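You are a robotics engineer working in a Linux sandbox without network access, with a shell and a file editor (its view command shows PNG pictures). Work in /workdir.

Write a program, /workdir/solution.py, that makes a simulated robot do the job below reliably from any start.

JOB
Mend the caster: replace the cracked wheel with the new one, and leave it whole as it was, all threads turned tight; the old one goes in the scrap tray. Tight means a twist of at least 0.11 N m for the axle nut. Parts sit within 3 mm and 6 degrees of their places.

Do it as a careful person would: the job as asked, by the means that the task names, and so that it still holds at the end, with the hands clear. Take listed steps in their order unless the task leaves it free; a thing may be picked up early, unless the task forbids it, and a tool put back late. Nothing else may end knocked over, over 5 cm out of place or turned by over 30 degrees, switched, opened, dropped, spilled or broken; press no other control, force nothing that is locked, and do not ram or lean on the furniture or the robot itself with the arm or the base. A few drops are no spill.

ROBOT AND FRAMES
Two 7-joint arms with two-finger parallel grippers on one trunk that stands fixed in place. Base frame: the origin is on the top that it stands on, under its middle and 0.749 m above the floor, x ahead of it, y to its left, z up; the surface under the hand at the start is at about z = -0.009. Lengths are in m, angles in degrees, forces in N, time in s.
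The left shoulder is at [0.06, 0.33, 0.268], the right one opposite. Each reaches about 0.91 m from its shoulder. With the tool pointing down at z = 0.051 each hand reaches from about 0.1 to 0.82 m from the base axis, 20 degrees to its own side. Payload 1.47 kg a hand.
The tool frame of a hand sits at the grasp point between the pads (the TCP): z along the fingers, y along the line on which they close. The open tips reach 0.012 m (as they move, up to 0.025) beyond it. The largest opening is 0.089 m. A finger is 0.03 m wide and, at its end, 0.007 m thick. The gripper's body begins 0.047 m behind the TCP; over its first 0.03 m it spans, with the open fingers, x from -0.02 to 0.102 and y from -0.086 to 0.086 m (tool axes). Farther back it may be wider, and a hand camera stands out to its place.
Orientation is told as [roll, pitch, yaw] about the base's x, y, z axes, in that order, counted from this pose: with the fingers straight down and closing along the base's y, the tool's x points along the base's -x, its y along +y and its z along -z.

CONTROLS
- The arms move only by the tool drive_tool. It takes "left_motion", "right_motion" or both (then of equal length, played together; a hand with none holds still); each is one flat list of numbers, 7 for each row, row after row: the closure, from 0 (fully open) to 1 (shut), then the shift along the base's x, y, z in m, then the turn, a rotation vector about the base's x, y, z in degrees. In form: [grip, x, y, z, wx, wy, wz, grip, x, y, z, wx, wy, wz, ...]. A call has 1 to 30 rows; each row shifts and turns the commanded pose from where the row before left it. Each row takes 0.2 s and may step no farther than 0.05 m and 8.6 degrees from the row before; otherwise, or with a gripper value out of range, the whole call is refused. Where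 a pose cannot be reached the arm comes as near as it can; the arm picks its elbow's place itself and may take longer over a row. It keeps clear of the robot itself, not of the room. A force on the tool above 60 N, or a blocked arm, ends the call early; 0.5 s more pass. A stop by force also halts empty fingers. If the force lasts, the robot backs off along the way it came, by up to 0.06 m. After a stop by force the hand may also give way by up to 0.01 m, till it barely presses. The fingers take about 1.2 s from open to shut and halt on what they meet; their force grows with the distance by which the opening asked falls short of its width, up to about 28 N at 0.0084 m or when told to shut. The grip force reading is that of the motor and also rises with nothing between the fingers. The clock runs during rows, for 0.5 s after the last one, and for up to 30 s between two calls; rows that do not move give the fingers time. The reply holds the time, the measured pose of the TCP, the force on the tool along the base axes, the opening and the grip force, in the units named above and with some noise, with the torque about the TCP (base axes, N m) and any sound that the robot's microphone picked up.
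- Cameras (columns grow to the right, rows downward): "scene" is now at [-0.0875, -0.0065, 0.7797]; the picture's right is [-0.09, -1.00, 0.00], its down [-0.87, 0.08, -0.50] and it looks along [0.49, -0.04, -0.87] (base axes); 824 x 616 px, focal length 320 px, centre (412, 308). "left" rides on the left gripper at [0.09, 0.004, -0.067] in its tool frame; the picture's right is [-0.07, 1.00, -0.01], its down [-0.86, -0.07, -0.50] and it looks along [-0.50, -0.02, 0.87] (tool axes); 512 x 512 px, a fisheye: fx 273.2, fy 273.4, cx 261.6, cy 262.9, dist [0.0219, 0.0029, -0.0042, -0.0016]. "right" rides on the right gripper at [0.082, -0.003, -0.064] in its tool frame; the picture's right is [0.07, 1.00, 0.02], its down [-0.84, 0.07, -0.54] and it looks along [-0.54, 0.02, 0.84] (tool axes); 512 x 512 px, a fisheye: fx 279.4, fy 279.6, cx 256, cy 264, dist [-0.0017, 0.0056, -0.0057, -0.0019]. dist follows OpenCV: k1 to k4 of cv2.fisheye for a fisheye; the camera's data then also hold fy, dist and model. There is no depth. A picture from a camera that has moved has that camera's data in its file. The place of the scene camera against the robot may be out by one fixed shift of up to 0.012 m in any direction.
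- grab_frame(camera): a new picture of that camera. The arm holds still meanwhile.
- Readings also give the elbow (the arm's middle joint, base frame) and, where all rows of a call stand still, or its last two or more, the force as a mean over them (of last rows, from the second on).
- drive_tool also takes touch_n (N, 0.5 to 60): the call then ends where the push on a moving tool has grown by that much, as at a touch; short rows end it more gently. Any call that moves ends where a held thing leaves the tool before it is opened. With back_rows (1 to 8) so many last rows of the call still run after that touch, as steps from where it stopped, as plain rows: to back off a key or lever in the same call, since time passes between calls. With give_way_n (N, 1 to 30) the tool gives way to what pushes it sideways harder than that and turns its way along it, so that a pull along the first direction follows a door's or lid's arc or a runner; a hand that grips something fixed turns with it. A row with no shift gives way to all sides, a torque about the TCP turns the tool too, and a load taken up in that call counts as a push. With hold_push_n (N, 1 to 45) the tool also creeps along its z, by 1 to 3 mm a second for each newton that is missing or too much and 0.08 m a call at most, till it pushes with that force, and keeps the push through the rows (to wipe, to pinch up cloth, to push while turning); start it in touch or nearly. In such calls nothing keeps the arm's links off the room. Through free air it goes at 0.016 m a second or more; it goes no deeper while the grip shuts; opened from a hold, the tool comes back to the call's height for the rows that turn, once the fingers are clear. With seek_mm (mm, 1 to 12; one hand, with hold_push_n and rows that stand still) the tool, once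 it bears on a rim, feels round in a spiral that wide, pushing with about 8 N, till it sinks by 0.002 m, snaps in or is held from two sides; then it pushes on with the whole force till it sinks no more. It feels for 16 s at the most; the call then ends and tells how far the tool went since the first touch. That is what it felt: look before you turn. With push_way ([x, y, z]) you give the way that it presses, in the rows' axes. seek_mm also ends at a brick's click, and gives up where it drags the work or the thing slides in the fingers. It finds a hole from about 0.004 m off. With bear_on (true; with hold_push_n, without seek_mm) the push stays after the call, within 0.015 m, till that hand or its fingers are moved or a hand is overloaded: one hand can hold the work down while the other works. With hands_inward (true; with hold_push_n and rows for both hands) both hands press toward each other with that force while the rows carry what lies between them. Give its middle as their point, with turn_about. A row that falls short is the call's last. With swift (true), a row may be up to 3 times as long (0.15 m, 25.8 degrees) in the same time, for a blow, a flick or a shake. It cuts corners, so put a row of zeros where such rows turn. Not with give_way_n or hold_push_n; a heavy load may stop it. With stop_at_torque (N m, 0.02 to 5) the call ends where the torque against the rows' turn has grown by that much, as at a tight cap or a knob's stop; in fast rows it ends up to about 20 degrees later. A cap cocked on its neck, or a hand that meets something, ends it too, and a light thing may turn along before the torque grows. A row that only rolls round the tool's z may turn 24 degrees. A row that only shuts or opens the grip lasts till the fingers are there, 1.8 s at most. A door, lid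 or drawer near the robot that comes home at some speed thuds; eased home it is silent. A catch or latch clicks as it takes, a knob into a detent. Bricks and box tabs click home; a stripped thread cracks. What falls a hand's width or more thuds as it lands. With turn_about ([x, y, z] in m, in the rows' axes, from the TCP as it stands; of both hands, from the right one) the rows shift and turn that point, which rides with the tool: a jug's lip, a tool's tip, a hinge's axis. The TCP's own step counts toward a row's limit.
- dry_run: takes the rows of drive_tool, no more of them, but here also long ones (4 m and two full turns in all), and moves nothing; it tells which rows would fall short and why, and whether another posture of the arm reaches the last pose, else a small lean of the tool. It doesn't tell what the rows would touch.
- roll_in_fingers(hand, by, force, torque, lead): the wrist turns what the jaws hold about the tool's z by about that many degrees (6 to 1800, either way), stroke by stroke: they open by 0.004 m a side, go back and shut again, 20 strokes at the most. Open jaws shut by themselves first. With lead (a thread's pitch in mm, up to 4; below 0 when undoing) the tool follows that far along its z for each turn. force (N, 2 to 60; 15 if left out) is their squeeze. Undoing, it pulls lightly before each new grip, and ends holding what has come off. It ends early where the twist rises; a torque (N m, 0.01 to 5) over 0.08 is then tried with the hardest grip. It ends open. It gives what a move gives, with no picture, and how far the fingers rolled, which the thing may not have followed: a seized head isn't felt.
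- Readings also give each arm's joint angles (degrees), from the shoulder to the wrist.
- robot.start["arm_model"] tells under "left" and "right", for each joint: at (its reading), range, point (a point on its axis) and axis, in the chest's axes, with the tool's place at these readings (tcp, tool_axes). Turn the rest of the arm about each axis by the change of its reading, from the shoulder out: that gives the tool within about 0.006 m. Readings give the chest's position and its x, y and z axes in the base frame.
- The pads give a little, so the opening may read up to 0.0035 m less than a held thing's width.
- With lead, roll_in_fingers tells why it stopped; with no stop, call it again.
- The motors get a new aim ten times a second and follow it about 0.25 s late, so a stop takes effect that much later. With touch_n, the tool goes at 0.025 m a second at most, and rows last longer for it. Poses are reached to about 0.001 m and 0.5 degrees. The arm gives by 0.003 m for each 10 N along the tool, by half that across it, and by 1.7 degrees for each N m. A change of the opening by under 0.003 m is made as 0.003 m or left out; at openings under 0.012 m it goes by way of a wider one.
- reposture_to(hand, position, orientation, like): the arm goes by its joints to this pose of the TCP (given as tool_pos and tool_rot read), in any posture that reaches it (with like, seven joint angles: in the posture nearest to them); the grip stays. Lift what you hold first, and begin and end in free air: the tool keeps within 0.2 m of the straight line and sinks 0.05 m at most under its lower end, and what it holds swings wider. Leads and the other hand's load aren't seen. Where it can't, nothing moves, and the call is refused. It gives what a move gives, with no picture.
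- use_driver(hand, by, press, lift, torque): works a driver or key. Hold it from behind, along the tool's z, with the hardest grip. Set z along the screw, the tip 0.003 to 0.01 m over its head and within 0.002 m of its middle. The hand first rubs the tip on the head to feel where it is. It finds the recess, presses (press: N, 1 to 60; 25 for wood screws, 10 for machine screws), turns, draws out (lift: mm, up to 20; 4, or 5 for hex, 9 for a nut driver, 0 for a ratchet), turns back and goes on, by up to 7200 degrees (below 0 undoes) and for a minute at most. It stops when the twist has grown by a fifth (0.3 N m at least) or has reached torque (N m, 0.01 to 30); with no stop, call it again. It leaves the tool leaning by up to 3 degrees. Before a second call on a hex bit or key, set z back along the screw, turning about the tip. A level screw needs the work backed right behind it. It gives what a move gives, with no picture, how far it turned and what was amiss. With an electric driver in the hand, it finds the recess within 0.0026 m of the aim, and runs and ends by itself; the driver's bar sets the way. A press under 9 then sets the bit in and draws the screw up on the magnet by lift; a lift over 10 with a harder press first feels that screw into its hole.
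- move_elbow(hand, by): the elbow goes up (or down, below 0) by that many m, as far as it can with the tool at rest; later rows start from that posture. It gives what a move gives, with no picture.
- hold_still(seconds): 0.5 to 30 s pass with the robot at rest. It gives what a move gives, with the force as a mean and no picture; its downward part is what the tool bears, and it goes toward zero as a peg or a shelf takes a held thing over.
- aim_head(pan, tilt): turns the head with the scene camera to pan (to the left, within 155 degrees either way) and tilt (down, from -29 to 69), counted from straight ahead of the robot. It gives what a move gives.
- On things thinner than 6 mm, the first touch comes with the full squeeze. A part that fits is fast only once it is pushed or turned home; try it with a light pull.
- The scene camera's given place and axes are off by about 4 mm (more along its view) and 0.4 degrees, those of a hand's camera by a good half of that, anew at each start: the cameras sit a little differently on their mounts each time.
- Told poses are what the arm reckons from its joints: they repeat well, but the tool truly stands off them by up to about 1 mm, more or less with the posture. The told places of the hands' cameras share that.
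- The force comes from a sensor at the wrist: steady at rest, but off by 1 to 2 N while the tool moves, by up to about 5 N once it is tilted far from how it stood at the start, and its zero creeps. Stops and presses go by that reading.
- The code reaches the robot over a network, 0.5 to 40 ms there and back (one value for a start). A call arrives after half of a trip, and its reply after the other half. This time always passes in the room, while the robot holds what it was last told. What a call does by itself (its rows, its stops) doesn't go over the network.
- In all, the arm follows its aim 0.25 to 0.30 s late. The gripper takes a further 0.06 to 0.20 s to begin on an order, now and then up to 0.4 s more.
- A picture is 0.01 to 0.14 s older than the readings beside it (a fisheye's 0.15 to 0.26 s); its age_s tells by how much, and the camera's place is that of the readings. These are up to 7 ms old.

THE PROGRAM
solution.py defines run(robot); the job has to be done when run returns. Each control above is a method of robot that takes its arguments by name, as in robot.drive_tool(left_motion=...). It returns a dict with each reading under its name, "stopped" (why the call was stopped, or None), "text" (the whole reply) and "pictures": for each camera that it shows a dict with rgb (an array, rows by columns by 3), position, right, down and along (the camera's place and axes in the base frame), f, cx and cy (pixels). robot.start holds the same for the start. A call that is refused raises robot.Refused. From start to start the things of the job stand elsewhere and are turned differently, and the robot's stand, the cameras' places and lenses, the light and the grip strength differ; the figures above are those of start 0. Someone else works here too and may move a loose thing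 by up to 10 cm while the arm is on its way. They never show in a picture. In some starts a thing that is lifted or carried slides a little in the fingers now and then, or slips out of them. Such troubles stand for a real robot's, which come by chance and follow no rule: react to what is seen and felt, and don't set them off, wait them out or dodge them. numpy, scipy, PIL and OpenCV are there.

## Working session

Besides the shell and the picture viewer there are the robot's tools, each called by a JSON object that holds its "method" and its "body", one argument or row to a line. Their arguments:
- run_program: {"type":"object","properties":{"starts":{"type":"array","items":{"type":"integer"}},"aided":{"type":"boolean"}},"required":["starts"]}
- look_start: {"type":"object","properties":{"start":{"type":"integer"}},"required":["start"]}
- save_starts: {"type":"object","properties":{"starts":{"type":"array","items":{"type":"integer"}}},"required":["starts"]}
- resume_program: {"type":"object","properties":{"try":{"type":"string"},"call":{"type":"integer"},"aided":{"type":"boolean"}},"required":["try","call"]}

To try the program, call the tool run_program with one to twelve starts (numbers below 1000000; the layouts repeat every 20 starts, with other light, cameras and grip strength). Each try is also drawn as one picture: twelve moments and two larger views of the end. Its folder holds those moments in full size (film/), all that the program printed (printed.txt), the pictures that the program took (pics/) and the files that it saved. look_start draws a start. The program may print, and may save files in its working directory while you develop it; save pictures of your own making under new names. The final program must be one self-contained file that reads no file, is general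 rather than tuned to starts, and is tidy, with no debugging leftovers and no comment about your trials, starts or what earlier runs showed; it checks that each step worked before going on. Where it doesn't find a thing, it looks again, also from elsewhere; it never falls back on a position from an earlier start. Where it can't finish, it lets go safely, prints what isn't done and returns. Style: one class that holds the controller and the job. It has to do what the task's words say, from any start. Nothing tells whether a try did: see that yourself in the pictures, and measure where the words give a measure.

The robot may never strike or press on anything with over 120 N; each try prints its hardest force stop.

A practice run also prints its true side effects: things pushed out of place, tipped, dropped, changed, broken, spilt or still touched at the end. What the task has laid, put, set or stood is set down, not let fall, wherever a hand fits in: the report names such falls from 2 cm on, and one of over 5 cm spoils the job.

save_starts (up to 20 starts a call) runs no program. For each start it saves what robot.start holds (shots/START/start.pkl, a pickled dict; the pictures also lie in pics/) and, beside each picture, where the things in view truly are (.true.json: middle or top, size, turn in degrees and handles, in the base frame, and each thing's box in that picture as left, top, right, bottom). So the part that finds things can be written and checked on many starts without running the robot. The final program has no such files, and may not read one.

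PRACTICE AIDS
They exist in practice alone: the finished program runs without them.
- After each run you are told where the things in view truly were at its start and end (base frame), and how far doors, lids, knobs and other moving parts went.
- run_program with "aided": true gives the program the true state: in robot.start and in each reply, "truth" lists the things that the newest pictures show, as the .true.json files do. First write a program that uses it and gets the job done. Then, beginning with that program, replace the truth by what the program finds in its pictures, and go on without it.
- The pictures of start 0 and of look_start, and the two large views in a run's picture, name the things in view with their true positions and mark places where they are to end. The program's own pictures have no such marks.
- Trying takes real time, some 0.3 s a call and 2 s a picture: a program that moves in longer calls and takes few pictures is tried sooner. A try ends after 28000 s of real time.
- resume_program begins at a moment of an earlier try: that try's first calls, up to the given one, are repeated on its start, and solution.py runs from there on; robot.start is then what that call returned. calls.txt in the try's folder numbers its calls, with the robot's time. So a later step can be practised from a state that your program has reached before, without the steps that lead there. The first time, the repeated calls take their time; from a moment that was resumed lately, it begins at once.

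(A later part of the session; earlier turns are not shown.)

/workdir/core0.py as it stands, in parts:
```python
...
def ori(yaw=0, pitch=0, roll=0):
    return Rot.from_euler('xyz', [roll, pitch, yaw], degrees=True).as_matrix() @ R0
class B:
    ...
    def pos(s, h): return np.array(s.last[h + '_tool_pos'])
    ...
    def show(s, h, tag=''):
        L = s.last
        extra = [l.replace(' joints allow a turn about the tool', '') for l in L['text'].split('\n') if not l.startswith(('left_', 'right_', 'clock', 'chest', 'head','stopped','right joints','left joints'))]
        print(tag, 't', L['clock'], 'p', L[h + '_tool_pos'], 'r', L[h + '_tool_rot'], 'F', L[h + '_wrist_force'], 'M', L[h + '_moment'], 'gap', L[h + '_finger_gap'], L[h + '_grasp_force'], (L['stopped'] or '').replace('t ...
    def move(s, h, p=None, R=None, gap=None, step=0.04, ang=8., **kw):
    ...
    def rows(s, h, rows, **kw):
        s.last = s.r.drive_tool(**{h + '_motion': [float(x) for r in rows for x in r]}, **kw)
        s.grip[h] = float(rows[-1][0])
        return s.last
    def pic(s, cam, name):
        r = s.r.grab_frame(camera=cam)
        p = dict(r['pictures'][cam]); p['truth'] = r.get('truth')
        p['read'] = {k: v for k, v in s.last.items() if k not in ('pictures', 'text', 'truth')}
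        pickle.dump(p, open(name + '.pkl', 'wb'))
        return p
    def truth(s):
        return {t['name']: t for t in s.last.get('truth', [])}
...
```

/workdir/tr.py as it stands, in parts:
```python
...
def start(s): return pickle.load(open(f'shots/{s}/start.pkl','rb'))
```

View /workdir/v/a.png

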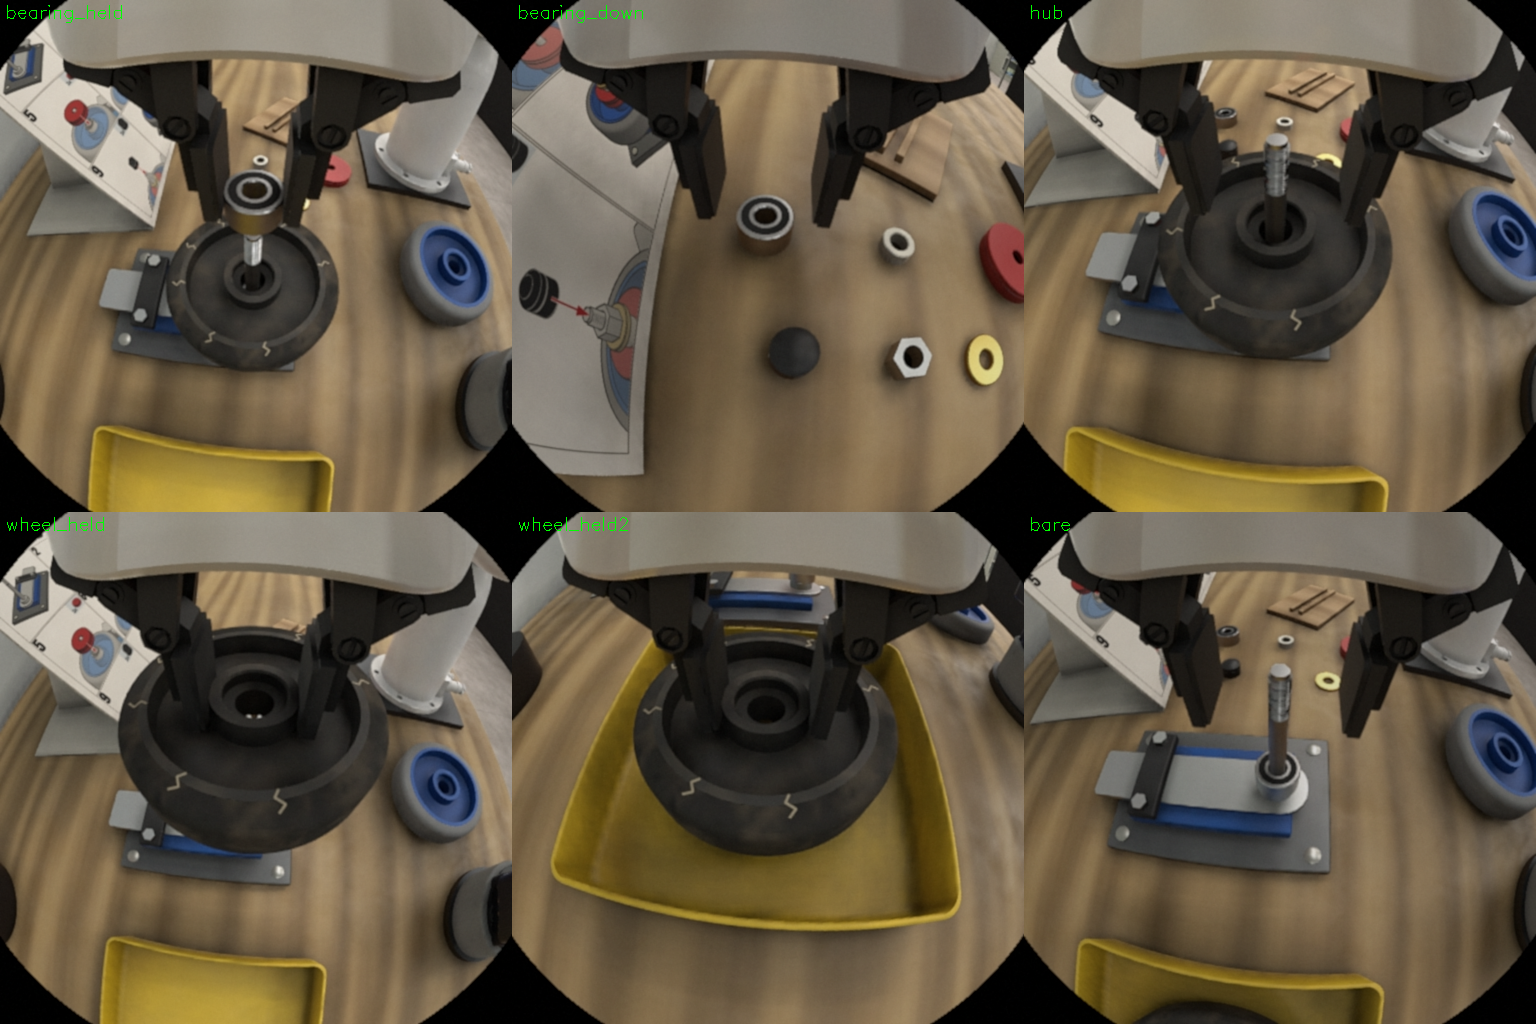

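```bash
cd /workdir && cat core0.py > solution.py; cat >> solution.py <<'E'
SH={'left':np.array([.06,.33]),'right':np.array([.06,-.33])}
def wrap(a): return (a+180)%360-180
def az(h,p): d=np.array(p[:2])-SH[h]; return np.degrees(np.arctan2(d[1],d[0]))
def run(robot):
    import time
    b = B(robot)
    def grid(h,phis):
        p0=b.pos(h); psi0=b.last[h+'_tool_rot'][2]; phi0=wrap(psi0-az(h,p0)-180)
        t=time.time(); n=0
        for x in np.arange(0.35,-0.11,-0.05):
            line=''
            for y in np.arange(-0.05,-0.46,-0.05):
                cell=''
                for phi in phis:
                    if np.hypot(x-.06,y+.33)<0.125 or np.hypot(x,y)<0.11: cell+=' '; continue
                    dy=az(h,[x,y])-az(h,p0)+phi-phi0
                    r=robot.dry_run(**{h+'_motion':[0.35,x-p0[0],y-p0[1],0.16-p0[2],0,0,dy, 0.35,0,0,-0.13,0,0,0]})['text']; n+=1
                    cell+='o' if 'every' in r else 'b' if 'body' in r else 'A' if 'other arm' in r else 'j' if 'joint' in r else '-'
                line+=cell+' | '
            print('%5.2f'%x,line)
        print('time per call',(time.time()-t)/n)
    b.move('right',b.pos('right')+[0,0,0.1]); b.move('right',[0.2,-0.72,0.42],ori(-110)); print(b.last['right_joint angles'],b.last['right_elbow'])
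    h='left'
    b.move(h,[0.3,0.0,0.25],ori(90)); print(b.last['left_joint angles'],b.last['left_elbow'])
    grid(h,[-90,0,90,150])
    p0=b.pos(h); c=np.zeros(3)
    for d in [[0,0,0]]*2+[[0.0002,0,0]]*6+[[-0.0002,0,0]]*6+[[0,0.0003,0]]*4+[[0,0,-0.0003]]*4+[[0,0,-0.03],[0,0,0],[0,0,0],[0,0,0.03],[0,0,0],[0.04,0,0],[-0.04,0,0],[0,0,0]]:
        c+=d; b.rows(h,[[0]+d+[0,0,0]]); print(np.round(c*1000,1),np.round((b.pos(h)-p0-c)*1000,1),b.last['left_tool_rot'])
    b.move(h,[0.45,0.45,0.4],ori(120))
    b.pic('scene','s0')
    h='right'
    b.move(h,[0.45,-0.4,0.42],ori(-130)); b.move(h,[0.3,-0.05,0.42],ori(-130));b.move(h,[0.3,-0.05,0.25],ori(-130)); print(b.last['right_joint angles'],b.last['right_elbow'])
    grid(h,[-90,0,90,150])
    b.move(h,[0.25,-0.15,0.35],ori(-130))
    for like in ([43,0,0,100,170,-80,0],[43,0,0,100,-170,-80,0]):
      try:
        b.last=robot.reposture_to(hand=h,position=[0.22,-0.18,0.25],orientation=[0,0,-130+90],like=like); print(b.last['clock'],b.last['right_joint angles'],b.last['right_elbow'])
        b.pic('scene','s1')
        b.move(h,[0.2,-0.2,0.16],ori(-40)); print(b.last['right_joint angles'],b.last['right_elbow'])
        break
      except robot.Refused as e: print('refused',e)
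    grid(h,[30,90,150])
E
```

```text
(no output)
```

{"method": "run_program", "body": {
  "starts": [0]
}}

```text
start 0: the program ran to its end; ended at 52 s after 779 calls; force stops 0; side effects: none; picture: runs/007_start0/film.png
truly, at the start (base frame, m): new wheel middle [0.055, -0.145, 0.006], turned 89.0 degrees; thread guard middle [0.264, -0.085, 0.068], turned -86.0 degrees; thick washer middle [0.264, -0.085, 0.085], turned -86.0 degrees; axle nut middle [0.264, -0.085, 0.093], turned -86.0 degrees; axle cap middle [0.264, -0.085, 0.108], turned -86.0 degrees; cracked wheel middle [0.264, -0.085, 0.046], turned -86.0 degrees; scrap top [0.272, 0.121, -0.005], turned -87.0 degrees; caster leaflet middle [0.511, -0.347, 0.123], turned -80.0 degrees; washer rest middle [0.253, -0.396, -0.002], turned -27.0 degrees; scrap tray middle [0.272, 0.121, 0.009], turned -87.0 degrees; duct tape middle [0.558, 0.083, 0.014], turned -82.0 degrees
truly, at the end (base frame, m): new wheel middle [0.055, -0.145, 0.006], turned 89.0 degrees; thread guard middle [0.264, -0.085, 0.068], turned -86.0 degrees; axle spacer middle [0.264, -0.085, 0.078], turned -86.0 degrees; thick washer middle [0.264, -0.085, 0.085], turned -86.0 degrees; axle nut middle [0.264, -0.085, 0.093], turned -86.0 degrees; axle cap middle [0.264, -0.085, 0.108], turned -86.0 degrees; cracked wheel middle [0.264, -0.085, 0.046], turned -86.0 degrees; scrap top [0.272, 0.121, -0.005], turned -87.0 degrees; washer rest middle [0.253, -0.396, -0.002], turned -27.0 degrees; caster leaflet middle [0.511, -0.347, 0.123], turned -80.0 degrees; scrap tray middle [0.272, 0.121, 0.009], turned -87.0 degrees; rubber mallet middle [0.533, 0.447, 0.018], turned -59.0 degrees
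0.1, 90.1]
[0.2 0.  0. ] [ 0.3  0.4 -0.1] [0.2, -0.1, 90.1]
[0. 0. 0.] [ 0.6  0.4 -0.1] [0.2, -0.1, 90.1]
[0.  0.3 0. ] [ 0.6  0.1 -0.1] [0.2, -0.1, 90.1]
[0.  0.6 0. ] [ 0.6 -0.2 -0.1] [0.2, -0.1, 90.1]
[0.  0.9 0. ] [ 0.8  0.6 -0.1] [0.2, -0.1, 90.1]
[0.  1.2 0. ] [ 0.8  0.2 -0.2] [0.2, -0.1, 90.1]
[ 0.   1.2 -0.3] [0.7 0.2 0.1] [0.2, -0.1, 90.1]
[ 0.   1.2 -0.6] [0.8 0.2 0.4] [0.2, -0.1, 90.1]
[ 0.   1.2 -0.9] [0.8 0.2 0.7] [0.2, -0.1, 90.1]
[ 0.   1.2 -1.2] [0.5 0.1 0. ] [0.2, -0.1, 90.1]
[  0.    1.2 -31.2] [-0.2  0.4 -0.1] [0.1, 0.0, 90.1]
[  0.    1.2 -31.2] [0.2 0.7 0.4] [0.0, 0.1, 90.1]
[  0.    1.2 -31.2] [-0.   0.7  0.4] [0.0, 0.1, 90.1]
[ 0.   1.2 -1.2] [0.1 0.6 0.9] [0.0, 0.2, 90.1]
[ 0.   1.2 -1.2] [-0.1  0.4  0.2] [0.0, 0.1, 90.1]
[40.   1.2 -1.2] [-0.2  0.1  0. ] [0.0, 0.1, 90.1]
[ 0.   1.2 -1.2] [0.5 0.  0.6] [0.0, 0.1, 90.1]
[ 0.   1.2 -1.2] [0.4 0.  0.5] [0.0, 0.1, 90.1]
[58.7, -20.7, -8.4, 133.8, -3.2, 66.6, 1.9] [0.038, -0.3809, 0.5599]
 0.35 oooo | oooo | oooo | oooo | oooo | oooo | oooo | oooo | oooo | 
 0.30 oooo | oooo | oooo | oooo | oooo | oooo | oooo | oooo | oooo | 
 0.25 oooo | oooo | oooo | oooo | oooo | oooo | oooo | oooo | oooo | 
 0.20 oooo | oooo | oooo | oooo | jjjj | bjbb | bjbb | bjbj | oooo | 
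 0.15 oooo | oooo | oooo | jjjj |      |      |      |      | bjbb | 
 0.10 ooob | oooo | oooo | bjbb |      |      |      |      | bbbb | 
 0.05      | oooo | booo | bjbb |      |      |      |      |      | 
 0.00      |      | oooo | bjbb |      |      |      |      | bbbb | 
-0.05      | bbbo | oooo | jjjj | bbbb |      |      | bbbb | bbbb | 
-0.10 bbbb | bbbb | oooo | oooo | bjbj | bbbb | bbbb | bbbb | bbbb | 
time per call 0.18068922633555398
49.7 [61.2, -20.5, -13.2, 133.2, 174.8, -67.0, 90.8] [0.044, -0.3841, 0.5601]
[59.8, -20.4, -13.0, 148.6, 174.4, -51.2, 90.9] [0.043, -0.383, 0.5611]
 0.35 joo | joo | joo | ooo | ooo | ooo | ooo | ooo | ooo | 
 0.30 joo | joo | joo | ooo | ooo | ooo | ooo | ooo | ooo | 
 0.25 joo | joo | joo | ooo | joo | joo | joo | joo | ooo | 
 0.20 jjj | joo | joo | joo | obo | obb | obb | obo | jbo | 
 0.15 jjj | jjj | joo | ooo |     |     |     |     | bbb | 
 0.10 jjj | jjj | joo | obb |     |     |     |     | bbb | 
 0.05     | bbb | ooo | bbb |     |     |     |     |     | 
 0.00     |     | jjj | bbb |     |     |     |     | bbb | 
-0.05     | bbb | jjj | bbo | bbb |     |     | bbb | bbb | 
-0.10 bbb | bbb | jjj | bbj | bbb | bbb | bbb | bbb | bbb | 
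time per call 0.13627271391266021
```

```bash
cd /workdir; head -45 runs/007_start0/printed.txt
```

```text
[37.6, -53.4, -55.2, 90.8, -47.3, 116.8, -99.0] [-0.0859, -0.497, 0.4668]
[40.9, -12.7, 12.1, 126.4, 2.9, 66.3, -38.3] [0.042, 0.3311, 0.5649]
 0.35 oooo | oooo | oooo | oooo | oooo | oooo | ---- | ---- | ---- | 
 0.30 oooo | oooo | oooo | oooo | oooo | oooo | ---- | ---- | ---- | 
 0.25 oooo | oooo | oooo | oooo | oooo | oooo | oooo | ---- | ---- | 
 0.20 oooo | oooo | oooo | oooo | Aooo | AAob | AAoA | AA-- | ---- | 
 0.15 oooo | oooo | oooo | Aooo |      |      |      |      | AAAA | 
 0.10 ooob | oooo | oooo | AAAA |      |      |      |      | AAAA | 
 0.05      | oooo | oAoo | AAAA |      |      |      |      |      | 
 0.00      |      | AAAo | AAAA |      |      |      |      | AAAA | 
-0.05      | bbbb | AAoo | AAAA | AAAA |      |      | AAAA | AAAA | 
-0.10 bbbb | bbbb | oAoo | AAAA | AAAA | AAAA | AAAA | AAAA | AAAA | 
time per call 0.18062553476931445
[0. 0. 0.] [0.3 0.2 0.4] [0.2, -0.1, 90.1]
[0. 0. 0.] [0.3 0.2 0.4] [0.2, -0.1, 90.1]
[0.2 0.  0. ] [0.1 0.2 0.4] [0.2, -0.1, 90.1]
[0.4 0.  0. ] [-0.1  0.2  0.4] [0.2, -0.1, 90.1]
[0.6 0.  0. ] [-0.3  0.2  0.4] [0.2, -0.1, 90.1]
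[0.8 0.  0. ] [-0.5  0.2  0.4] [0.2, -0.1, 90.1]
[1. 0. 0.] [0.6 0.2 0. ] [0.2, -0.1, 90.1]
[1.2 0.  0. ] [0.2 0.2 0. ] [0.2, -0.1, 90.1]
[1. 0. 0.] [0.4 0.2 0. ] [0.2, -0.1, 90.1]
[0.8 0.  0. ] [0.6 0.2 0. ] [0.2, -0.1, 90.1]
[0.6 0.  0. ] [-0.2  0.3 -0.1] [0.2, -0.1, 90.1]
[0.4 0.  0. ] [ 0.2  0.4 -0.1] [0.2, -0.1, 90.1]
[0.2 0.  0. ] [ 0.3  0.4 -0.1] [0.2, -0.1, 90.1]
[0. 0. 0.] [ 0.6  0.4 -0.1] [0.2, -0.1, 90.1]
[0.  0.3 0. ] [ 0.6  0.1 -0.1] [0.2, -0.1, 90.1]
[0.  0.6 0. ] [ 0.6 -0.2 -0.1] [0.2, -0.1, 90.1]
[0.  0.9 0. ] [ 0.8  0.6 -0.1] [0.2, -0.1, 90.1]
[0.  1.2 0. ] [ 0.8  0.2 -0.2] [0.2, -0.1, 90.1]
[ 0.   1.2 -0.3] [0.7 0.2 0.1] [0.2, -0.1, 90.1]
[ 0.   1.2 -0.6] [0.8 0.2 0.4] [0.2, -0.1, 90.1]
[ 0.   1.2 -0.9] [0.8 0.2 0.7] [0.2, -0.1, 90.1]
[ 0.   1.2 -1.2] [0.5 0.1 0. ] [0.2, -0.1, 90.1]
[  0.    1.2 -31.2] [-0.2  0.4 -0.1] [0.1, 0.0, 90.1]
[  0.    1.2 -31.2] [0.2 0.7 0.4] [0.0, 0.1, 90.1]
[  0.    1.2 -31.2] [-0.   0.7  0.4] [0.0, 0.1, 90.1]
[ 0.   1.2 -1.2] [0.1 0.6 0.9] [0.0, 0.2, 90.1]
[ 0.   1.2 -1.2] [-0.1  0.4  0.2] [0.0, 0.1, 90.1]
[40.   1.2 -1.2] [-0.2  0.1  0. ] [0.0, 0.1, 90.1]
[ 0.   1.2 -1.2] [0.5 0.  0.6] [0.0, 0.1, 90.1]
[ 0.   1.2 -1.2] [0.4 0.  0.5] [0.0, 0.1, 90.1]
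[58.7, -20.7, -8.4, 133.8, -3.2, 66.6, 1.9] [0.038, -0.3809, 0.5599]
 0.35 oooo | oooo | oooo | oooo | oooo | oooo | oooo | oooo | oooo | 
```

```bash
cd /workdir && cat >> core0.py <<'E'
SH={'left':np.array([.06,.33]),'right':np.array([.06,-.33])}
SIDE={'left':1,'right':-1}
def wrap(a): return (a+180)%360-180
def az(h,p): d=np.array(p[:2])-SH[h]; return np.degrees(np.arctan2(d[1],d[0]))
def upright(h,p,yaw):
    a=az(h,p); r=np.linalg.norm(np.array(p[:2])-SH[h])-0.076; z=p[2]+0.247-0.268
    l1,a1=np.hypot(.0525,.293),np.arctan2(.0525,.293); l2,a2=np.hypot(.0775,.3425),np.arctan2(-.0775,.3425)
    d=np.hypot(r,z); bend=np.arccos(np.clip((d*d-l1*l1-l2*l2)/(2*l1*l2),-1,1))
    q2=np.degrees(np.arctan2(r,z)-np.arctan2(l2*np.sin(bend),l1+l2*np.cos(bend))-a1); q4=np.degrees(bend+a1-a2)
    return [float(v) for v in (-SIDE[h]*a,q2,0,q4,0,180-q2-q4,SIDE[h]*wrap(yaw-a-180))]
def repost(b,h,a,r,z,phi=0):
    p=[*(SH[h]+r*np.array([np.cos(np.radians(a)),np.sin(np.radians(a))])),z]; yaw=wrap(a+180+phi)
    b.last=b.r.reposture_to(hand=h,position=[float(v) for v in p],orientation=[0,0,float(yaw)],like=upright(h,p,yaw))
    print(b.last['clock'],b.last[h+'_joint angles'],np.round(upright(h,p,yaw)),b.last['stopped'])
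E
cat core0.py > solution.py; cat >> solution.py <<'E'
def run(robot):
    b = B(robot)
    for h in SH:
        d=b.pos(h)[:2]-SH[h]; b.move(h,[*(SH[h]+d/np.linalg.norm(d)*0.34),0.43]); b.show(h)
        repost(b,h,SIDE[h]*90,0.48,0.45)
    b.last=robot.aim_head(pan=0,tilt=64)
    b.pic('scene','s0')
    b.last=robot.aim_head(pan=-30,tilt=58); b.pic('scene','s1')
    b.last=robot.aim_head(pan=0,tilt=64)
    T=b.truth() or {t['name']:t for t in robot.start['truth']}
    repost(b,'left',-45,0.34,0.40)
    b.pic('left','l0'); p=b.pic('scene','s2')
    T={t['name']:t for t in p['truth']}
    if 'cracked wheel' not in T: return
    c=T['cracked wheel']['centre']
    a=az('left',c)
    for i,phi in enumerate((-90,0,90)):
        b.move('left',[c[0]+0.005,c[1]-0.004,0.18],ori(a+180+phi)); b.show('left'); b.pic('left','c%d'%i)
E
```

```text
(no output)
```

{"method": "run_program", "body": {
  "starts": [0,1,2,3,4,5,6,7,8,9],
  "aided": true
}}

```text
start 0: the program ran to its end; ended at 26 s after 18 calls; force stops 0; side effects: none; picture: runs/008_start0/film.png
truly, at the start (base frame, m): new wheel middle [0.055, -0.145, 0.006], turned 89.0 degrees; thread guard middle [0.264, -0.085, 0.068], turned -86.0 degrees; thick washer middle [0.264, -0.085, 0.085], turned -86.0 degrees; axle nut middle [0.264, -0.085, 0.093], turned -86.0 degrees; axle cap middle [0.264, -0.085, 0.108], turned -86.0 degrees; cracked wheel middle [0.264, -0.085, 0.046], turned -86.0 degrees; scrap top [0.272, 0.121, -0.005], turned -87.0 degrees; caster leaflet middle [0.511, -0.347, 0.123], turned -80.0 degrees; washer rest middle [0.253, -0.396, -0.002], turned -27.0 degrees; scrap tray middle [0.272, 0.121, 0.009], turned -87.0 degrees; duct tape middle [0.558, 0.083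, 0.014], turned -82.0 degrees
truly, at the end (base frame, m): new wheel middle [0.055, -0.145, 0.006], turned 89.0 degrees; thread guard middle [0.264, -0.085, 0.068], turned -86.0 degrees; thick washer middle [0.264, -0.085, 0.085], turned -86.0 degrees; axle nut middle [0.264, -0.085, 0.093], turned -86.0 degrees; axle cap middle [0.264, -0.085, 0.108], turned -86.0 degrees; cracked wheel middle [0.264, -0.085, 0.046], turned -86.0 degrees; scrap top [0.272, 0.121, -0.005], turned -87.0 degrees; scrap tray middle [0.272, 0.121, 0.009], turned -87.0 degrees; washer rest middle [0.253, -0.396, -0.002], turned -27.0 degrees; caster leaflet middle [0.511, -0.347, 0.123], turned -80.0 degrees; duct tape middle [0.558, 0.083, 0.014], turned -82.0 degrees
 t 1.0 p [0.3324, 0.1272, 0.4305] r [0.0, -0.1, -0.1] F [-0.1, 0.3, 0.7] M [-0.02, -0.01, -0.01] gap 0.0889 0.1  []
4.5 [-89.5, 6.0, -0.6, 72.8, 0.0, 101.1, -0.1] [-90.   6.   0.  73.   0. 101.   0.] None
 t 5.6 p [0.3937, -0.2668, 0.4302] r [0.1, -0.1, 0.0] F [-0.2, -0.3, -0.2] M [0.03, -0.02, 0.0] gap 0.0889 0.1  []
9.8 [-87.6, 6.3, -2.8, 72.3, 0.5, 101.6, -0.1] [-90.   6.   0.  73.   0. 101.  -0.] None
17.0 [43.3, -24.9, 1.3, 112.7, 0.5, 92.1, -0.4] [ 45. -25.   0. 113.   0.  92.   0.] None
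 t 20.4 p [0.2699, -0.0899, 0.1805] r [0.1, -0.3, 26.2] F [-0.5, 0.5, 0.3] M [-0.07, -0.08, 0.0] gap 0.0889 0.1  []
 t 23.3 p [0.268, -0.0886, 0.18] r [-0.2, 0.3, 116.0] F [-0.2, 0.3, 0.1] M [-0.05, -0.03, -0.01] gap 0.0889 0.2  []
 t 26.3 p [0.2699, -0.088, 0.1797] r [0.1, 0.2, -153.6] F [-0.2, 0.1, 0.0] M [-0.01, -0.04, -0.01] gap 0.0889 0.0  []

start 1: the program ran to its end; ended at 26 s after 18 calls; force stops 0; side effects: none; picture: runs/008_start1/film.png
truly, at the start (base frame, m): new wheel middle [0.224, -0.172, 0.015], turned 164.0 degrees; thread guard middle [0.307, -0.015, 0.077], turned -94.0 degrees; thick washer middle [0.307, -0.015, 0.094], turned -94.0 degrees; axle nut middle [0.307, -0.015, 0.102], turned -94.0 degrees; axle cap middle [0.307, -0.015, 0.117], turned -94.0 degrees; cracked wheel middle [0.307, -0.015, 0.055], turned -94.0 degrees; scrap top [0.339, 0.185, 0.004], turned -94.0 degrees; scrap tray middle [0.339, 0.185, 0.018], turned -94.0 degrees; duct tape middle [0.631, 0.178, 0.023], turned -81.0 degrees; rubber mallet middle [0.616, 0.437, 0.027], turned -63.0 degrees; caster leaflet middle [0.522, -0.348, 0.129], turned -107.0 degrees
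truly, at the end (base frame, m): new wheel middle [0.224, -0.172, 0.015], turned 164.0 degrees; thread guard middle [0.307, -0.015, 0.077], turned -94.0 degrees; thick washer middle [0.307, -0.015, 0.094], turned -94.0 degrees; axle nut middle [0.307, -0.015, 0.102], turned -94.0 degrees; axle cap middle [0.307, -0.015, 0.117], turned -94.0 degrees; cracked wheel middle [0.307, -0.015, 0.055], turned -94.0 degrees; scrap top [0.339, 0.185, 0.004], turned -94.0 degrees; scrap tray middle [0.339, 0.185, 0.018], turned -94.0 degrees; washer rest middle [0.267, -0.37, 0.007], turned -46.0 degrees; caster leaflet middle [0.522, -0.348, 0.129], turned -107.0 degrees; duct tape middle [0.631, 0.178, 0.023], turned -81.0 degrees
 t 1.2 p [0.3823, 0.2218, 0.4306] r [-0.1, -0.2, -0.1] F [-0.1, 0.1, 0.2] M [-0.01, -0.01, 0.01] gap 0.0889 0.0  []
5.0 [-88.1, 6.2, -2.1, 72.5, 0.2, 101.4, -0.1] [-90.   6.   0.  73.   0. 101.   0.] None
 t 6.0 p [0.3415, -0.1405, 0.4304] r [0.1, -0.1, 0.0] F [0.3, 0.0, 0.0] M [-0.01, 0.07, 0.01] gap 0.0889 0.1  []
10.1 [-84.9, 6.2, -5.9, 72.4, 0.8, 101.5, -0.4] [-90.   6.   0.  73.   0. 101.  -0.] None
17.2 [43.6, -24.8, 1.1, 112.5, 0.4, 92.3, -0.5] [ 45. -25.   0. 113.   0.  92.   0.] None
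 t 20.4 p [0.3121, -0.0197, 0.1799] r [0.3, 0.1, 35.3] F [0.0, -0.1, -0.2] M [0.03, 0.0, 0.0] gap 0.0889 0.0  []
 t 23.4 p [0.3126, -0.0181, 0.1803] r [-0.3, 0.0, 126.1] F [0.1, -0.1, -0.1] M [0.02, 0.01, 0.0] gap 0.0889 0.1  []
 t 26.4 p [0.3123, -0.0197, 0.1804] r [0.1, 0.2, -144.4] F [0.4, -0.1, -0.1] M [0.03, 0.05, -0.01] gap 0.0889 0.0  []

start 2: the program ran to its end; ended at 28 s after 18 calls; force stops 0; side effects: none; picture: runs/008_start2/film.png
truly, at the start (base frame, m): 
truly, at the end (base frame, m): 
 t 1.0 p [0.2807, 0.0716, 0.43] r [-0.1, -0.1, 0.0] F [0.1, 0.1, -0.3] M [-0.02, 0.01, 0.0] gap 0.0887 0.1  []
5.2 [-82.3, 6.3, -8.5, 72.5, 0.9, 101.4, -0.7] [-90.   6.   0.  73.   0. 101.   0.] None
 t 6.6 p [0.3959, -0.2765, 0.4302] r [0.0, 0.1, 0.1] F [0.0, -0.1, -0.1] M [0.02, 0.0, 0.0] gap 0.0887 0.0  []
10.4 [-87.4, 6.1, -3.1, 72.6, 0.6, 101.3, -0.4] [-90.   6.   0.  73.   0. 101.  -0.] None
18.4 [43.6, -24.8, 1.0, 112.6, 0.3, 92.0, -0.4] [ 45. -25.   0. 113.   0.  92.   0.] None
 t 22.1 p [0.227, -0.1445, 0.181] r [0.3, -0.2, 19.0] F [-0.1, 0.1, 0.0] M [-0.02, 0.0, 0.0] gap 0.0887 0.0  []
 t 25.1 p [0.2266, -0.1444, 0.1797] r [-0.2, 0.0, 108.9] F [-0.2, 0.1, -0.1] M [-0.01, -0.04, 0.0] gap 0.0887 0.2  []
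 t 28.1 p [0.2268, -0.1444, 0.1799] r [-0.1, -0.1, -161.0] F [0.0, 0.2, 0.1] M [-0.02, -0.01, 0.02] gap 0.0887 0.1  []

start 3: the program ran to its end; ended at 26 s after 18 calls; force stops 0; side effects: none; picture: runs/008_start3/film.png
truly, at the start (base frame, m): new wheel middle [-0.011, -0.178, 0.005], turned -75.0 degrees; thread guard middle [0.188, -0.118, 0.066], turned -95.0 degrees; thick washer middle [0.188, -0.118, 0.083], turned -95.0 degrees; axle nut middle [0.188, -0.118, 0.091], turned -95.0 degrees; axle cap middle [0.188, -0.118, 0.105], turned -95.0 degrees; cracked wheel middle [0.188, -0.118, 0.045], turned -95.0 degrees; scrap top [0.237, 0.103, -0.006], turned -88.0 degrees; duct tape middle [0.514, 0.047, 0.015], turned -123.0 degrees; scrap tray middle [0.237, 0.103, 0.008], turned -88.0 degrees; caster leaflet middle [0.402, -0.433, 0.115], turned -80.0 degrees; rubber mallet middle [0.538, 0.37, 0.019], turned -72.0 degrees
truly, at the end (base frame, m): new wheel middle [-0.011, -0.178, 0.005], turned -75.0 degrees; thread guard middle [0.188, -0.118, 0.066], turned -95.0 degrees; thick washer middle [0.188, -0.118, 0.083], turned -95.0 degrees; axle nut middle [0.188, -0.118, 0.091], turned -95.0 degrees; axle cap middle [0.188, -0.118, 0.105], turned -95.0 degrees; cracked wheel middle [0.188, -0.118, 0.045], turned -95.0 degrees; scrap top [0.237, 0.103, -0.006], turned -88.0 degrees; scrap tray middle [0.237, 0.103, 0.008], turned -88.0 degrees; caster leaflet middle [0.402, -0.433, 0.115], turned -80.0 degrees; duct tape middle [0.514, 0.047, 0.015], turned -123.0 degrees; washer rest middle [0.173, -0.493, -0.002], turned -150.0 degrees
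 t 1.4 p [0.319, 0.1097, 0.4297] r [-0.1, -0.1, 0.0] F [0.1, 0.0, -0.2] M [0.02, 0.01, 0.01] gap 0.0888 0.0  []
4.9 [-90.3, 5.9, 0.4, 72.9, 0.0, 101.0, 0.1] [-90.   6.   0.  73.   0. 101.   0.] None
 t 6.1 p [0.3788, -0.2101, 0.4297] r [0.0, 0.2, -0.1] F [-0.3, 0.0, -0.1] M [0.0, -0.04, -0.01] gap 0.0888 0.1  []
9.8 [-88.1, 5.9, -2.2, 72.9, 0.2, 101.0, -0.1] [-90.   6.   0.  73.   0. 101.  -0.] None
17.0 [43.2, -24.6, 1.4, 112.3, 0.5, 92.5, -0.4] [ 45. -25.   0. 113.   0.  92.   0.] None
 t 20.6 p [0.1924, -0.1218, 0.1797] r [-0.1, 0.1, 15.7] F [0.1, -0.2, -0.3] M [0.04, 0.03, -0.01] gap 0.0888 0.0  []
 t 23.5 p [0.1932, -0.1218, 0.1791] r [-0.1, 0.0, 106.2] F [-0.1, 0.1, 0.0] M [-0.02, -0.01, -0.01] gap 0.0888 0.0  []
 t 26.4 p [0.1936, -0.122, 0.1809] r [0.4, 0.2, -164.3] F [0.3, 0.0, -0.2] M [0.0, 0.04, -0.01] gap 0.0888 0.0  []

start 4: the program ran to its end; ended at 30 s after 18 calls; force stops 0; side effects: none; picture: runs/008_start4/film.png
truly, at the start (base frame, m): new wheel middle [0.18, -0.182, 0.014], turned -93.0 degrees; thread guard middle [0.286, -0.129, 0.073], turned -95.0 degrees; thick washer middle [0.286, -0.129, 0.089], turned -95.0 degrees; axle nut middle [0.286, -0.129, 0.097], turned -95.0 degrees; axle cap middle [0.286, -0.129, 0.111], turned -95.0 degrees; cracked wheel middle [0.286, -0.129, 0.052], turned -95.0 degrees; scrap top [0.332, 0.077, 0.003], turned -87.0 degrees; caster leaflet middle [0.469, -0.465, 0.133], turned -93.0 degrees; duct tape middle [0.596, 0.052, 0.025], turned -145.0 degrees; scrap tray middle [0.332, 0.077, 0.015], turned -87.0 degrees; washer rest middle [0.218, -0.467, 0.007], turned -45.0 degrees; rubber mallet middle [0.6, 0.345, 0.028], turned -106.0 degrees
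truly, at the end (base frame, m): new wheel middle [0.18, -0.182, 0.014], turned -93.0 degrees; thread guard middle [0.286, -0.129, 0.073], turned -95.0 degrees; thick washer middle [0.286, -0.129, 0.089], turned -95.0 degrees; axle nut middle [0.286, -0.129, 0.097], turned -95.0 degrees; axle cap middle [0.286, -0.129, 0.111], turned -95.0 degrees; cracked wheel middle [0.286, -0.129, 0.052], turned -95.0 degrees; scrap top [0.332, 0.077, 0.003], turned -87.0 degrees; scrap tray middle [0.332, 0.077, 0.015], turned -87.0 degrees; washer rest middle [0.218, -0.467, 0.007], turned -45.0 degrees; caster leaflet middle [0.469, -0.465, 0.133], turned -93.0 degrees; duct tape middle [0.596, 0.052, 0.025], turned -145.0 degrees
 t 2.6 p [0.3427, 0.1401, 0.4297] r [0.0, 0.0, 0.0] F [0.0, -0.2, 0.4] M [0.03, 0.0, 0.0] gap 0.0888 0.1  []
6.4 [-89.4, 6.2, -0.8, 72.3, 0.3, 101.6, 0.1] [-90.   6.   0.  73.   0. 101.   0.] None
 t 7.6 p [0.3977, -0.2901, 0.4301] r [0.0, 0.1, 0.0] F [0.0, -0.3, 0.0] M [0.04, 0.01, 0.01] gap 0.0888 0.1  []
11.4 [-91.2, 6.1, 1.3, 72.6, -0.3, 101.3, 0.3] [-90.   6.   0.  73.   0. 101.  -0.] None
19.0 [43.4, -24.8, 1.2, 112.6, 0.5, 92.1, -0.4] [ 45. -25.   0. 113.   0.  92.   0.] None
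 t 23.3 p [0.291, -0.133, 0.1803] r [0.1, -0.3, 26.2] F [-0.2, 0.3, 0.1] M [-0.05, -0.02, 0.0] gap 0.0888 0.0  []
 t 26.3 p [0.2904, -0.1326, 0.1805] r [0.0, 0.0, 116.3] F [-0.1, 0.3, 0.5] M [-0.03, -0.01, 0.0] gap 0.0888 0.0  []
 t 29.5 p [0.291, -0.1329, 0.181] r [-0.3, 0.2, -154.2] F [-0.7, 0.4, 0.3] M [-0.07, -0.09, 0.0] gap 0.0888 0.0  []

start 5: the program ran to its end; ended at 28 s after 18 calls; force stops 0; side effects: none; picture: runs/008_start5/film.png
truly, at the start (base frame, m): new wheel middle [0.261, -0.319, 0.008], turned -22.0 degrees; thread guard middle [0.256, -0.128, 0.068], turned -87.0 degrees; thick washer middle [0.256, -0.128, 0.084], turned -87.0 degrees; axle nut middle [0.256, -0.128, 0.092], turned -87.0 degrees; axle cap middle [0.256, -0.128, 0.107], turned -87.0 degrees; cracked wheel middle [0.256, -0.128, 0.047], turned -87.0 degrees; scrap top [0.272, 0.103, -0.003], turned -89.0 degrees; scrap tray middle [0.272, 0.103, 0.01], turned -89.0 degrees; duct tape middle [0.542, 0.068, 0.018], turned -119.0 degrees; rubber mallet middle [0.51, 0.379, 0.02], turned -130.0 degrees; caster leaflet middle [0.565, -0.347, 0.123], turned -90.0 degrees
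truly, at the end (base frame, m): new wheel middle [0.261, -0.319, 0.008], turned -22.0 degrees; thread guard middle [0.256, -0.128, 0.068], turned -87.0 degrees; thick washer middle [0.256, -0.128, 0.084], turned -87.0 degrees; axle nut middle [0.256, -0.128, 0.092], turned -87.0 degrees; axle cap middle [0.256, -0.128, 0.107], turned -87.0 degrees; cracked wheel middle [0.256, -0.128, 0.047], turned -87.0 degrees; scrap top [0.272, 0.103, -0.003], turned -89.0 degrees; scrap tray middle [0.272, 0.103, 0.01], turned -89.0 degrees; caster leaflet middle [0.565, -0.347, 0.123], turned -90.0 degrees; duct tape middle [0.542, 0.068, 0.018], turned -119.0 degrees; washer rest middle [0.259, -0.499, 0.001], turned -142.0 degrees
 t 1.2 p [0.3281, 0.1207, 0.4298] r [0.1, -0.1, 0.0] F [0.1, -0.5, -0.4] M [0.07, 0.02, 0.0] gap 0.0888 0.1  []
5.5 [-89.3, 6.0, -0.7, 72.7, 0.1, 101.2, 0.1] [-90.   6.   0.  73.   0. 101.   0.] None
 t 6.4 p [0.3757, -0.204, 0.4298] r [0.0, 0.2, 0.0] F [-0.5, -0.1, 0.1] M [0.01, -0.08, 0.0] gap 0.0888 0.0  []
10.1 [-84.4, 6.2, -6.4, 72.5, 0.9, 101.3, -0.7] [-90.   6.   0.  73.   0. 101.  -0.] None
17.4 [44.0, -24.7, 0.7, 112.5, 0.4, 92.2, -0.5] [ 45. -25.   0. 113.   0.  92.   0.] None
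 t 21.0 p [0.2619, -0.1317, 0.1801] r [-0.2, 0.0, 23.2] F [0.1, -0.5, -0.4] M [0.07, 0.03, 0.01] gap 0.0888 0.0  []
 t 23.9 p [0.2604, -0.1323, 0.1796] r [-0.1, -0.2, 113.3] F [0.0, -0.1, -0.2] M [0.0, -0.01, 0.0] gap 0.0888 0.1  []
 t 27.7 p [0.26, -0.1314, 0.1802] r [0.2, 0.1, -156.8] F [-0.4, -0.6, -0.1] M [0.1, -0.06, 0.0] gap 0.0888 0.1  []

start 6: the program ran to its end; ended at 27 s after 18 calls; force stops 0; side effects: none; picture: runs/008_start6/film.png
truly, at the start (base frame, m): new wheel middle [0.317, -0.238, 0.011], turned 97.0 degrees; thread guard middle [0.298, -0.031, 0.074], turned -92.0 degrees; thick washer middle [0.298, -0.031, 0.09], turned -92.0 degrees; axle nut middle [0.298, -0.031, 0.098], turned -92.0 degrees; axle cap middle [0.298, -0.031, 0.114], turned -92.0 degrees; cracked wheel middle [0.298, -0.031, 0.051], turned -92.0 degrees; scrap top [0.33, 0.196, -0.001], turned -96.0 degrees; caster leaflet middle [0.538, -0.297, 0.124], turned -101.0 degrees; scrap tray middle [0.33, 0.196, 0.012], turned -96.0 degrees; rubber mallet middle [0.63, 0.428, 0.024], turned -116.0 degrees
truly, at the end (base frame, m): new wheel middle [0.317, -0.238, 0.011], turned 97.0 degrees; thread guard middle [0.298, -0.031, 0.074], turned -92.0 degrees; thick washer middle [0.298, -0.031, 0.09], turned -92.0 degrees; axle nut middle [0.298, -0.031, 0.098], turned -92.0 degrees; axle cap middle [0.298, -0.031, 0.114], turned -92.0 degrees; cracked wheel middle [0.298, -0.031, 0.051], turned -92.0 degrees; scrap top [0.33, 0.196, -0.001], turned -96.0 degrees; scrap tray middle [0.33, 0.196, 0.012], turned -96.0 degrees; caster leaflet middle [0.538, -0.297, 0.124], turned -101.0 degrees; duct tape middle [0.63, 0.112, 0.019],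 turned -66.0 degrees; washer rest middle [0.325, -0.416, 0.002], turned 72.0 degrees
 t 0.8 p [0.3831, 0.225, 0.43] r [-0.1, -0.1, 0.0] F [-0.1, 0.3, 0.0] M [-0.05, -0.01, -0.01] gap 0.0888 0.0  []
5.0 [-87.6, 6.0, -2.7, 72.7, 0.3, 101.2, -0.2] [-90.   6.   0.  73.   0. 101.   0.] None
 t 5.9 p [0.3422, -0.1416, 0.4295] r [0.1, -0.2, 0.0] F [-0.3, 0.2, -0.3] M [-0.03, -0.03, 0.0] gap 0.0888 0.1  []
10.2 [-85.7, 6.2, -5.0, 72.5, 0.6, 101.4, -0.3] [-90.   6.   0.  73.   0. 101.  -0.] None
17.5 [43.6, -24.8, 1.1, 112.6, 0.3, 92.2, -0.5] [ 45. -25.   0. 113.   0.  92.   0.] None
 t 20.7 p [0.3028, -0.0355, 0.1802] r [0.3, -0.1, 33.3] F [-0.1, 0.0, 0.0] M [0.0, 0.01, 0.0] gap 0.0888 0.1  []
 t 23.7 p [0.3031, -0.0353, 0.1801] r [-0.1, 0.0, 123.4] F [-0.1, -0.1, -0.3] M [0.01, 0.0, 0.0] gap 0.0888 0.0  []
 t 26.7 p [0.3029, -0.0352, 0.1798] r [-0.1, 0.0, -146.2] F [0.0, -0.1, 0.4] M [0.02, 0.01, -0.01] gap 0.0888 0.0  []

start 7: the program ran to its end; ended at 26 s after 18 calls; force stops 0; side effects: none; picture: runs/008_start7/film.png
truly, at the start (base frame, m): new wheel middle [0.153, -0.206, 0.006], turned -85.0 degrees; thread guard middle [0.305, -0.088, 0.067], turned -96.0 degrees; thick washer middle [0.305, -0.088, 0.083], turned -96.0 degrees; axle nut middle [0.305, -0.088, 0.091], turned -96.0 degrees; axle cap middle [0.305, -0.088, 0.106], turned -96.0 degrees; cracked wheel middle [0.305, -0.088, 0.045], turned -96.0 degrees; scrap top [0.357, 0.129, -0.005], turned -109.0 degrees; scrap tray middle [0.357, 0.129, 0.008], turned -109.0 degrees; caster leaflet middle [0.537, -0.314, 0.125], turned -96.0 degrees; rubber mallet middle [0.645, 0.349, 0.02], turned -132.0 degrees; washer rest middle [0.247, -0.433, -0.001], turned -89.0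 degrees; duct tape middle [0.641, 0.044, 0.016], turned 86.0 degrees
truly, at the end (base frame, m): new wheel middle [0.153, -0.206, 0.006], turned -85.0 degrees; thread guard middle [0.305, -0.088, 0.067], turned -96.0 degrees; thick washer middle [0.305, -0.088, 0.083], turned -96.0 degrees; axle nut middle [0.305, -0.088, 0.091], turned -96.0 degrees; axle cap middle [0.305, -0.088, 0.106], turned -96.0 degrees; cracked wheel middle [0.305, -0.088, 0.045], turned -96.0 degrees; scrap top [0.357, 0.129, -0.005], turned -109.0 degrees; scrap tray middle [0.357, 0.129, 0.008], turned -109.0 degrees; caster leaflet middle [0.537, -0.314, 0.125], turned -96.0 degrees; washer rest middle [0.247, -0.433, -0.001], turned -89.0 degrees; duct tape middle [0.641, 0.044, 0.016], turned 86.0 degrees
 t 0.9 p [0.348, 0.1493, 0.4298] r [-0.1, -0.2, -0.1] F [0.1, 0.1, -0.6] M [-0.01, 0.03, 0.0] gap 0.0887 0.0  []
4.6 [-88.0, 6.4, -2.3, 72.3, 0.3, 101.6, -0.2] [-90.   6.   0.  73.   0. 101.   0.] None
 t 5.5 p [0.3745, -0.201, 0.4299] r [0.0, 0.2, 0.0] F [-0.1, 0.1, -0.5] M [-0.01, -0.03, 0.0] gap 0.0887 0.1  []
9.4 [-84.0, 6.2, -6.8, 72.5, 0.9, 101.5, -0.5] [-90.   6.   0.  73.   0. 101.  -0.] None
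16.6 [43.5, -24.8, 1.1, 112.6, 0.6, 92.3, -0.5] [ 45. -25.   0. 113.   0.  92.   0.] None
 t 19.9 p [0.3101, -0.093, 0.1797] r [0.1, 0.1, 30.0] F [0.2, 0.0, 0.2] M [0.0, 0.03, 0.0] gap 0.0887 0.0  []
 t 22.8 p [0.3108, -0.0913, 0.1798] r [-0.2, -0.2, 120.8] F [0.0, 0.1, 0.0] M [-0.01, -0.01, 0.0] gap 0.0887 0.1  []
 t 25.8 p [0.3089, -0.0924, 0.18] r [-0.3, 0.2, -149.4] F [0.2, -0.1, 0.1] M [0.01, 0.03, 0.0] gap 0.0887 0.2  []

start 8: the program ran to its end; ended at 26 s after 18 calls; force stops 0; side effects: none; picture: runs/008_start8/film.png
truly, at the start (base frame, m): new wheel middle [0.327, -0.329, 0.01], turned 86.0 degrees; thread guard middle [0.295, -0.138, 0.07], turned -85.0 degrees; thick washer middle [0.295, -0.138, 0.086], turned -85.0 degrees; axle nut middle [0.295, -0.138, 0.094], turned -85.0 degrees; axle cap middle [0.295, -0.138, 0.109], turned -85.0 degrees; cracked wheel middle [0.295, -0.138, 0.048], turned -85.0 degrees; scrap top [0.303, 0.092, -0.002], turned -88.0 degrees; caster leaflet middle [0.601, -0.358, 0.134], turned -85.0 degrees; scrap tray middle [0.303, 0.092, 0.011], turned -88.0 degrees; washer rest middle [0.289, -0.521, 0.002], turned -32.0 degrees
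truly, at the end (base frame, m): new wheel middle [0.327, -0.329, 0.01], turned 86.0 degrees; thread guard middle [0.295, -0.138, 0.07], turned -85.0 degrees; thick washer middle [0.295, -0.138, 0.086], turned -85.0 degrees; axle nut middle [0.295, -0.138, 0.094], turned -85.0 degrees; axle cap middle [0.295, -0.138, 0.109], turned -85.0 degrees; cracked wheel middle [0.295, -0.138, 0.048], turned -85.0 degrees; scrap top [0.303, 0.092, -0.002], turned -88.0 degrees; scrap tray middle [0.303, 0.092, 0.011], turned -88.0 degrees; caster leaflet middle [0.601, -0.358, 0.134], turned -85.0 degrees; washer rest middle [0.289, -0.521, 0.002], turned -32.0 degrees; duct tape middle [0.625, 0.119, 0.019], turned -103.0 degrees
 t 1.0 p [0.2837, 0.0747, 0.4302] r [-0.1, -0.1, -0.1] F [0.0, -0.1, 0.0] M [0.01, 0.0, 0.0] gap 0.0889 0.0  []
4.4 [-82.0, 5.9, -9.0, 73.1, 0.9, 101.0, -0.7] [-90.   6.   0.  73.   0. 101.   0.] None
 t 5.5 p [0.3903, -0.2515, 0.43] r [0.0, -0.2, 0.1] F [0.0, -0.1, -0.1] M [0.02, 0.0, 0.0] gap 0.0889 0.0  []
9.3 [-88.6, 5.9, -1.6, 72.9, 0.3, 101.1, -0.1] [-90.   6.   0.  73.   0. 101.  -0.] None
16.5 [43.1, -24.6, 1.5, 112.3, 0.5, 92.6, -0.6] [ 45. -25.   0. 113.   0.  92.   0.] None
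 t 19.9 p [0.3, -0.1421, 0.1799] r [0.0, 0.2, 26.6] F [0.0, -0.1, 0.0] M [0.0, 0.02, -0.01] gap 0.0889 0.0  []
 t 22.9 p [0.3, -0.1414, 0.1801] r [0.0, -0.1, 116.9] F [0.2, -0.3, 0.3] M [0.02, 0.03, -0.02] gap 0.0889 0.0  []
 t 25.9 p [0.3002, -0.142, 0.1798] r [0.1, -0.1, -153.1] F [0.0, -0.1, -0.1] M [0.01, 0.01, -0.01] gap 0.0889 0.1  []

start 9: the program ran to its end; ended at 27 s after 18 calls; force stops 0; side effects: none; picture: runs/008_start9/film.png
truly, at the start (base frame, m): new wheel middle [0.188, -0.21, 0.014], turned 163.0 degrees; thread guard middle [0.222, -0.054, 0.076], turned -96.0 degrees; thick washer middle [0.222, -0.054, 0.093], turned -96.0 degrees; axle nut middle [0.222, -0.054, 0.101], turned -96.0 degrees; axle cap middle [0.222, -0.054, 0.116], turned -96.0 degrees; cracked wheel middle [0.222, -0.054, 0.054], turned -96.0 degrees; scrap top [0.271, 0.154, 0.003], turned -95.0 degrees; caster leaflet middle [0.475, -0.322, 0.141], turned -103.0 degrees; scrap tray middle [0.271, 0.154, 0.016], turned -95.0 degrees; duct tape middle [0.569, 0.078, 0.025], turned -111.0 degrees
truly, at the end (base frame, m): new wheel middle [0.188, -0.21, 0.014], turned 163.0 degrees; thread guard middle [0.222, -0.054, 0.076], turned -96.0 degrees; thick washer middle [0.222, -0.054, 0.093], turned -96.0 degrees; axle nut middle [0.222, -0.054, 0.101], turned -96.0 degrees; axle cap middle [0.222, -0.054, 0.116], turned -96.0 degrees; cracked wheel middle [0.222, -0.054, 0.054], turned -96.0 degrees; scrap top [0.271, 0.154, 0.003], turned -95.0 degrees; scrap tray middle [0.271, 0.154, 0.016], turned -95.0 degrees; caster leaflet middle [0.475, -0.322, 0.141], turned -103.0 degrees; washer rest middle [0.208, -0.403, 0.006],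 turned 113.0 degrees; duct tape middle [0.569, 0.078, 0.025], turned -111.0 degrees
 t 0.8 p [0.3476, 0.1497, 0.4302] r [-0.1, -0.2, 0.1] F [-0.3, 0.0, 0.2] M [-0.01, -0.07, 0.0] gap 0.0888 0.1  []
4.6 [-88.6, 6.2, -1.5, 72.5, 0.1, 101.5, -0.3] [-90.   6.   0.  73.   0. 101.   0.] None
 t 5.7 p [0.3451, -0.1447, 0.4298] r [0.0, -0.3, -0.1] F [0.0, 0.1, 0.2] M [-0.02, 0.02, 0.0] gap 0.0888 0.0  []
9.8 [-84.7, 6.0, -5.9, 72.9, 0.7, 101.0, -0.6] [-90.   6.   0.  73.   0. 101.  -0.] None
17.0 [43.5, -24.7, 1.1, 112.4, 0.5, 92.4, -0.5] [ 45. -25.   0. 113.   0.  92.   0.] None
 t 20.6 p [0.2266, -0.0579, 0.1794] r [0.0, 0.3, 22.7] F [0.0, -0.1, 0.5] M [0.0, 0.01, 0.01] gap 0.0888 0.1  []
 t 23.6 p [0.2271, -0.057, 0.1798] r [0.1, -0.5, 113.2] F [0.1, 0.1, 0.5] M [-0.02, 0.0, 0.01] gap 0.0888 0.0  []
 t 26.5 p [0.2274, -0.059, 0.1793] r [-0.1, 0.5, -157.3] F [0.0, 0.1, 0.2] M [-0.04, -0.02, 0.0] gap 0.0888 0.0  []
```

```bash
cd /workdir; ls runs
```

```text
002_start0
003_start0
004_start0
005_start0
006_start0
007_start0
008_start0
008_start1
008_start2
008_start3
008_start4
008_start5
008_start6
008_start7
008_start8
008_start9
```

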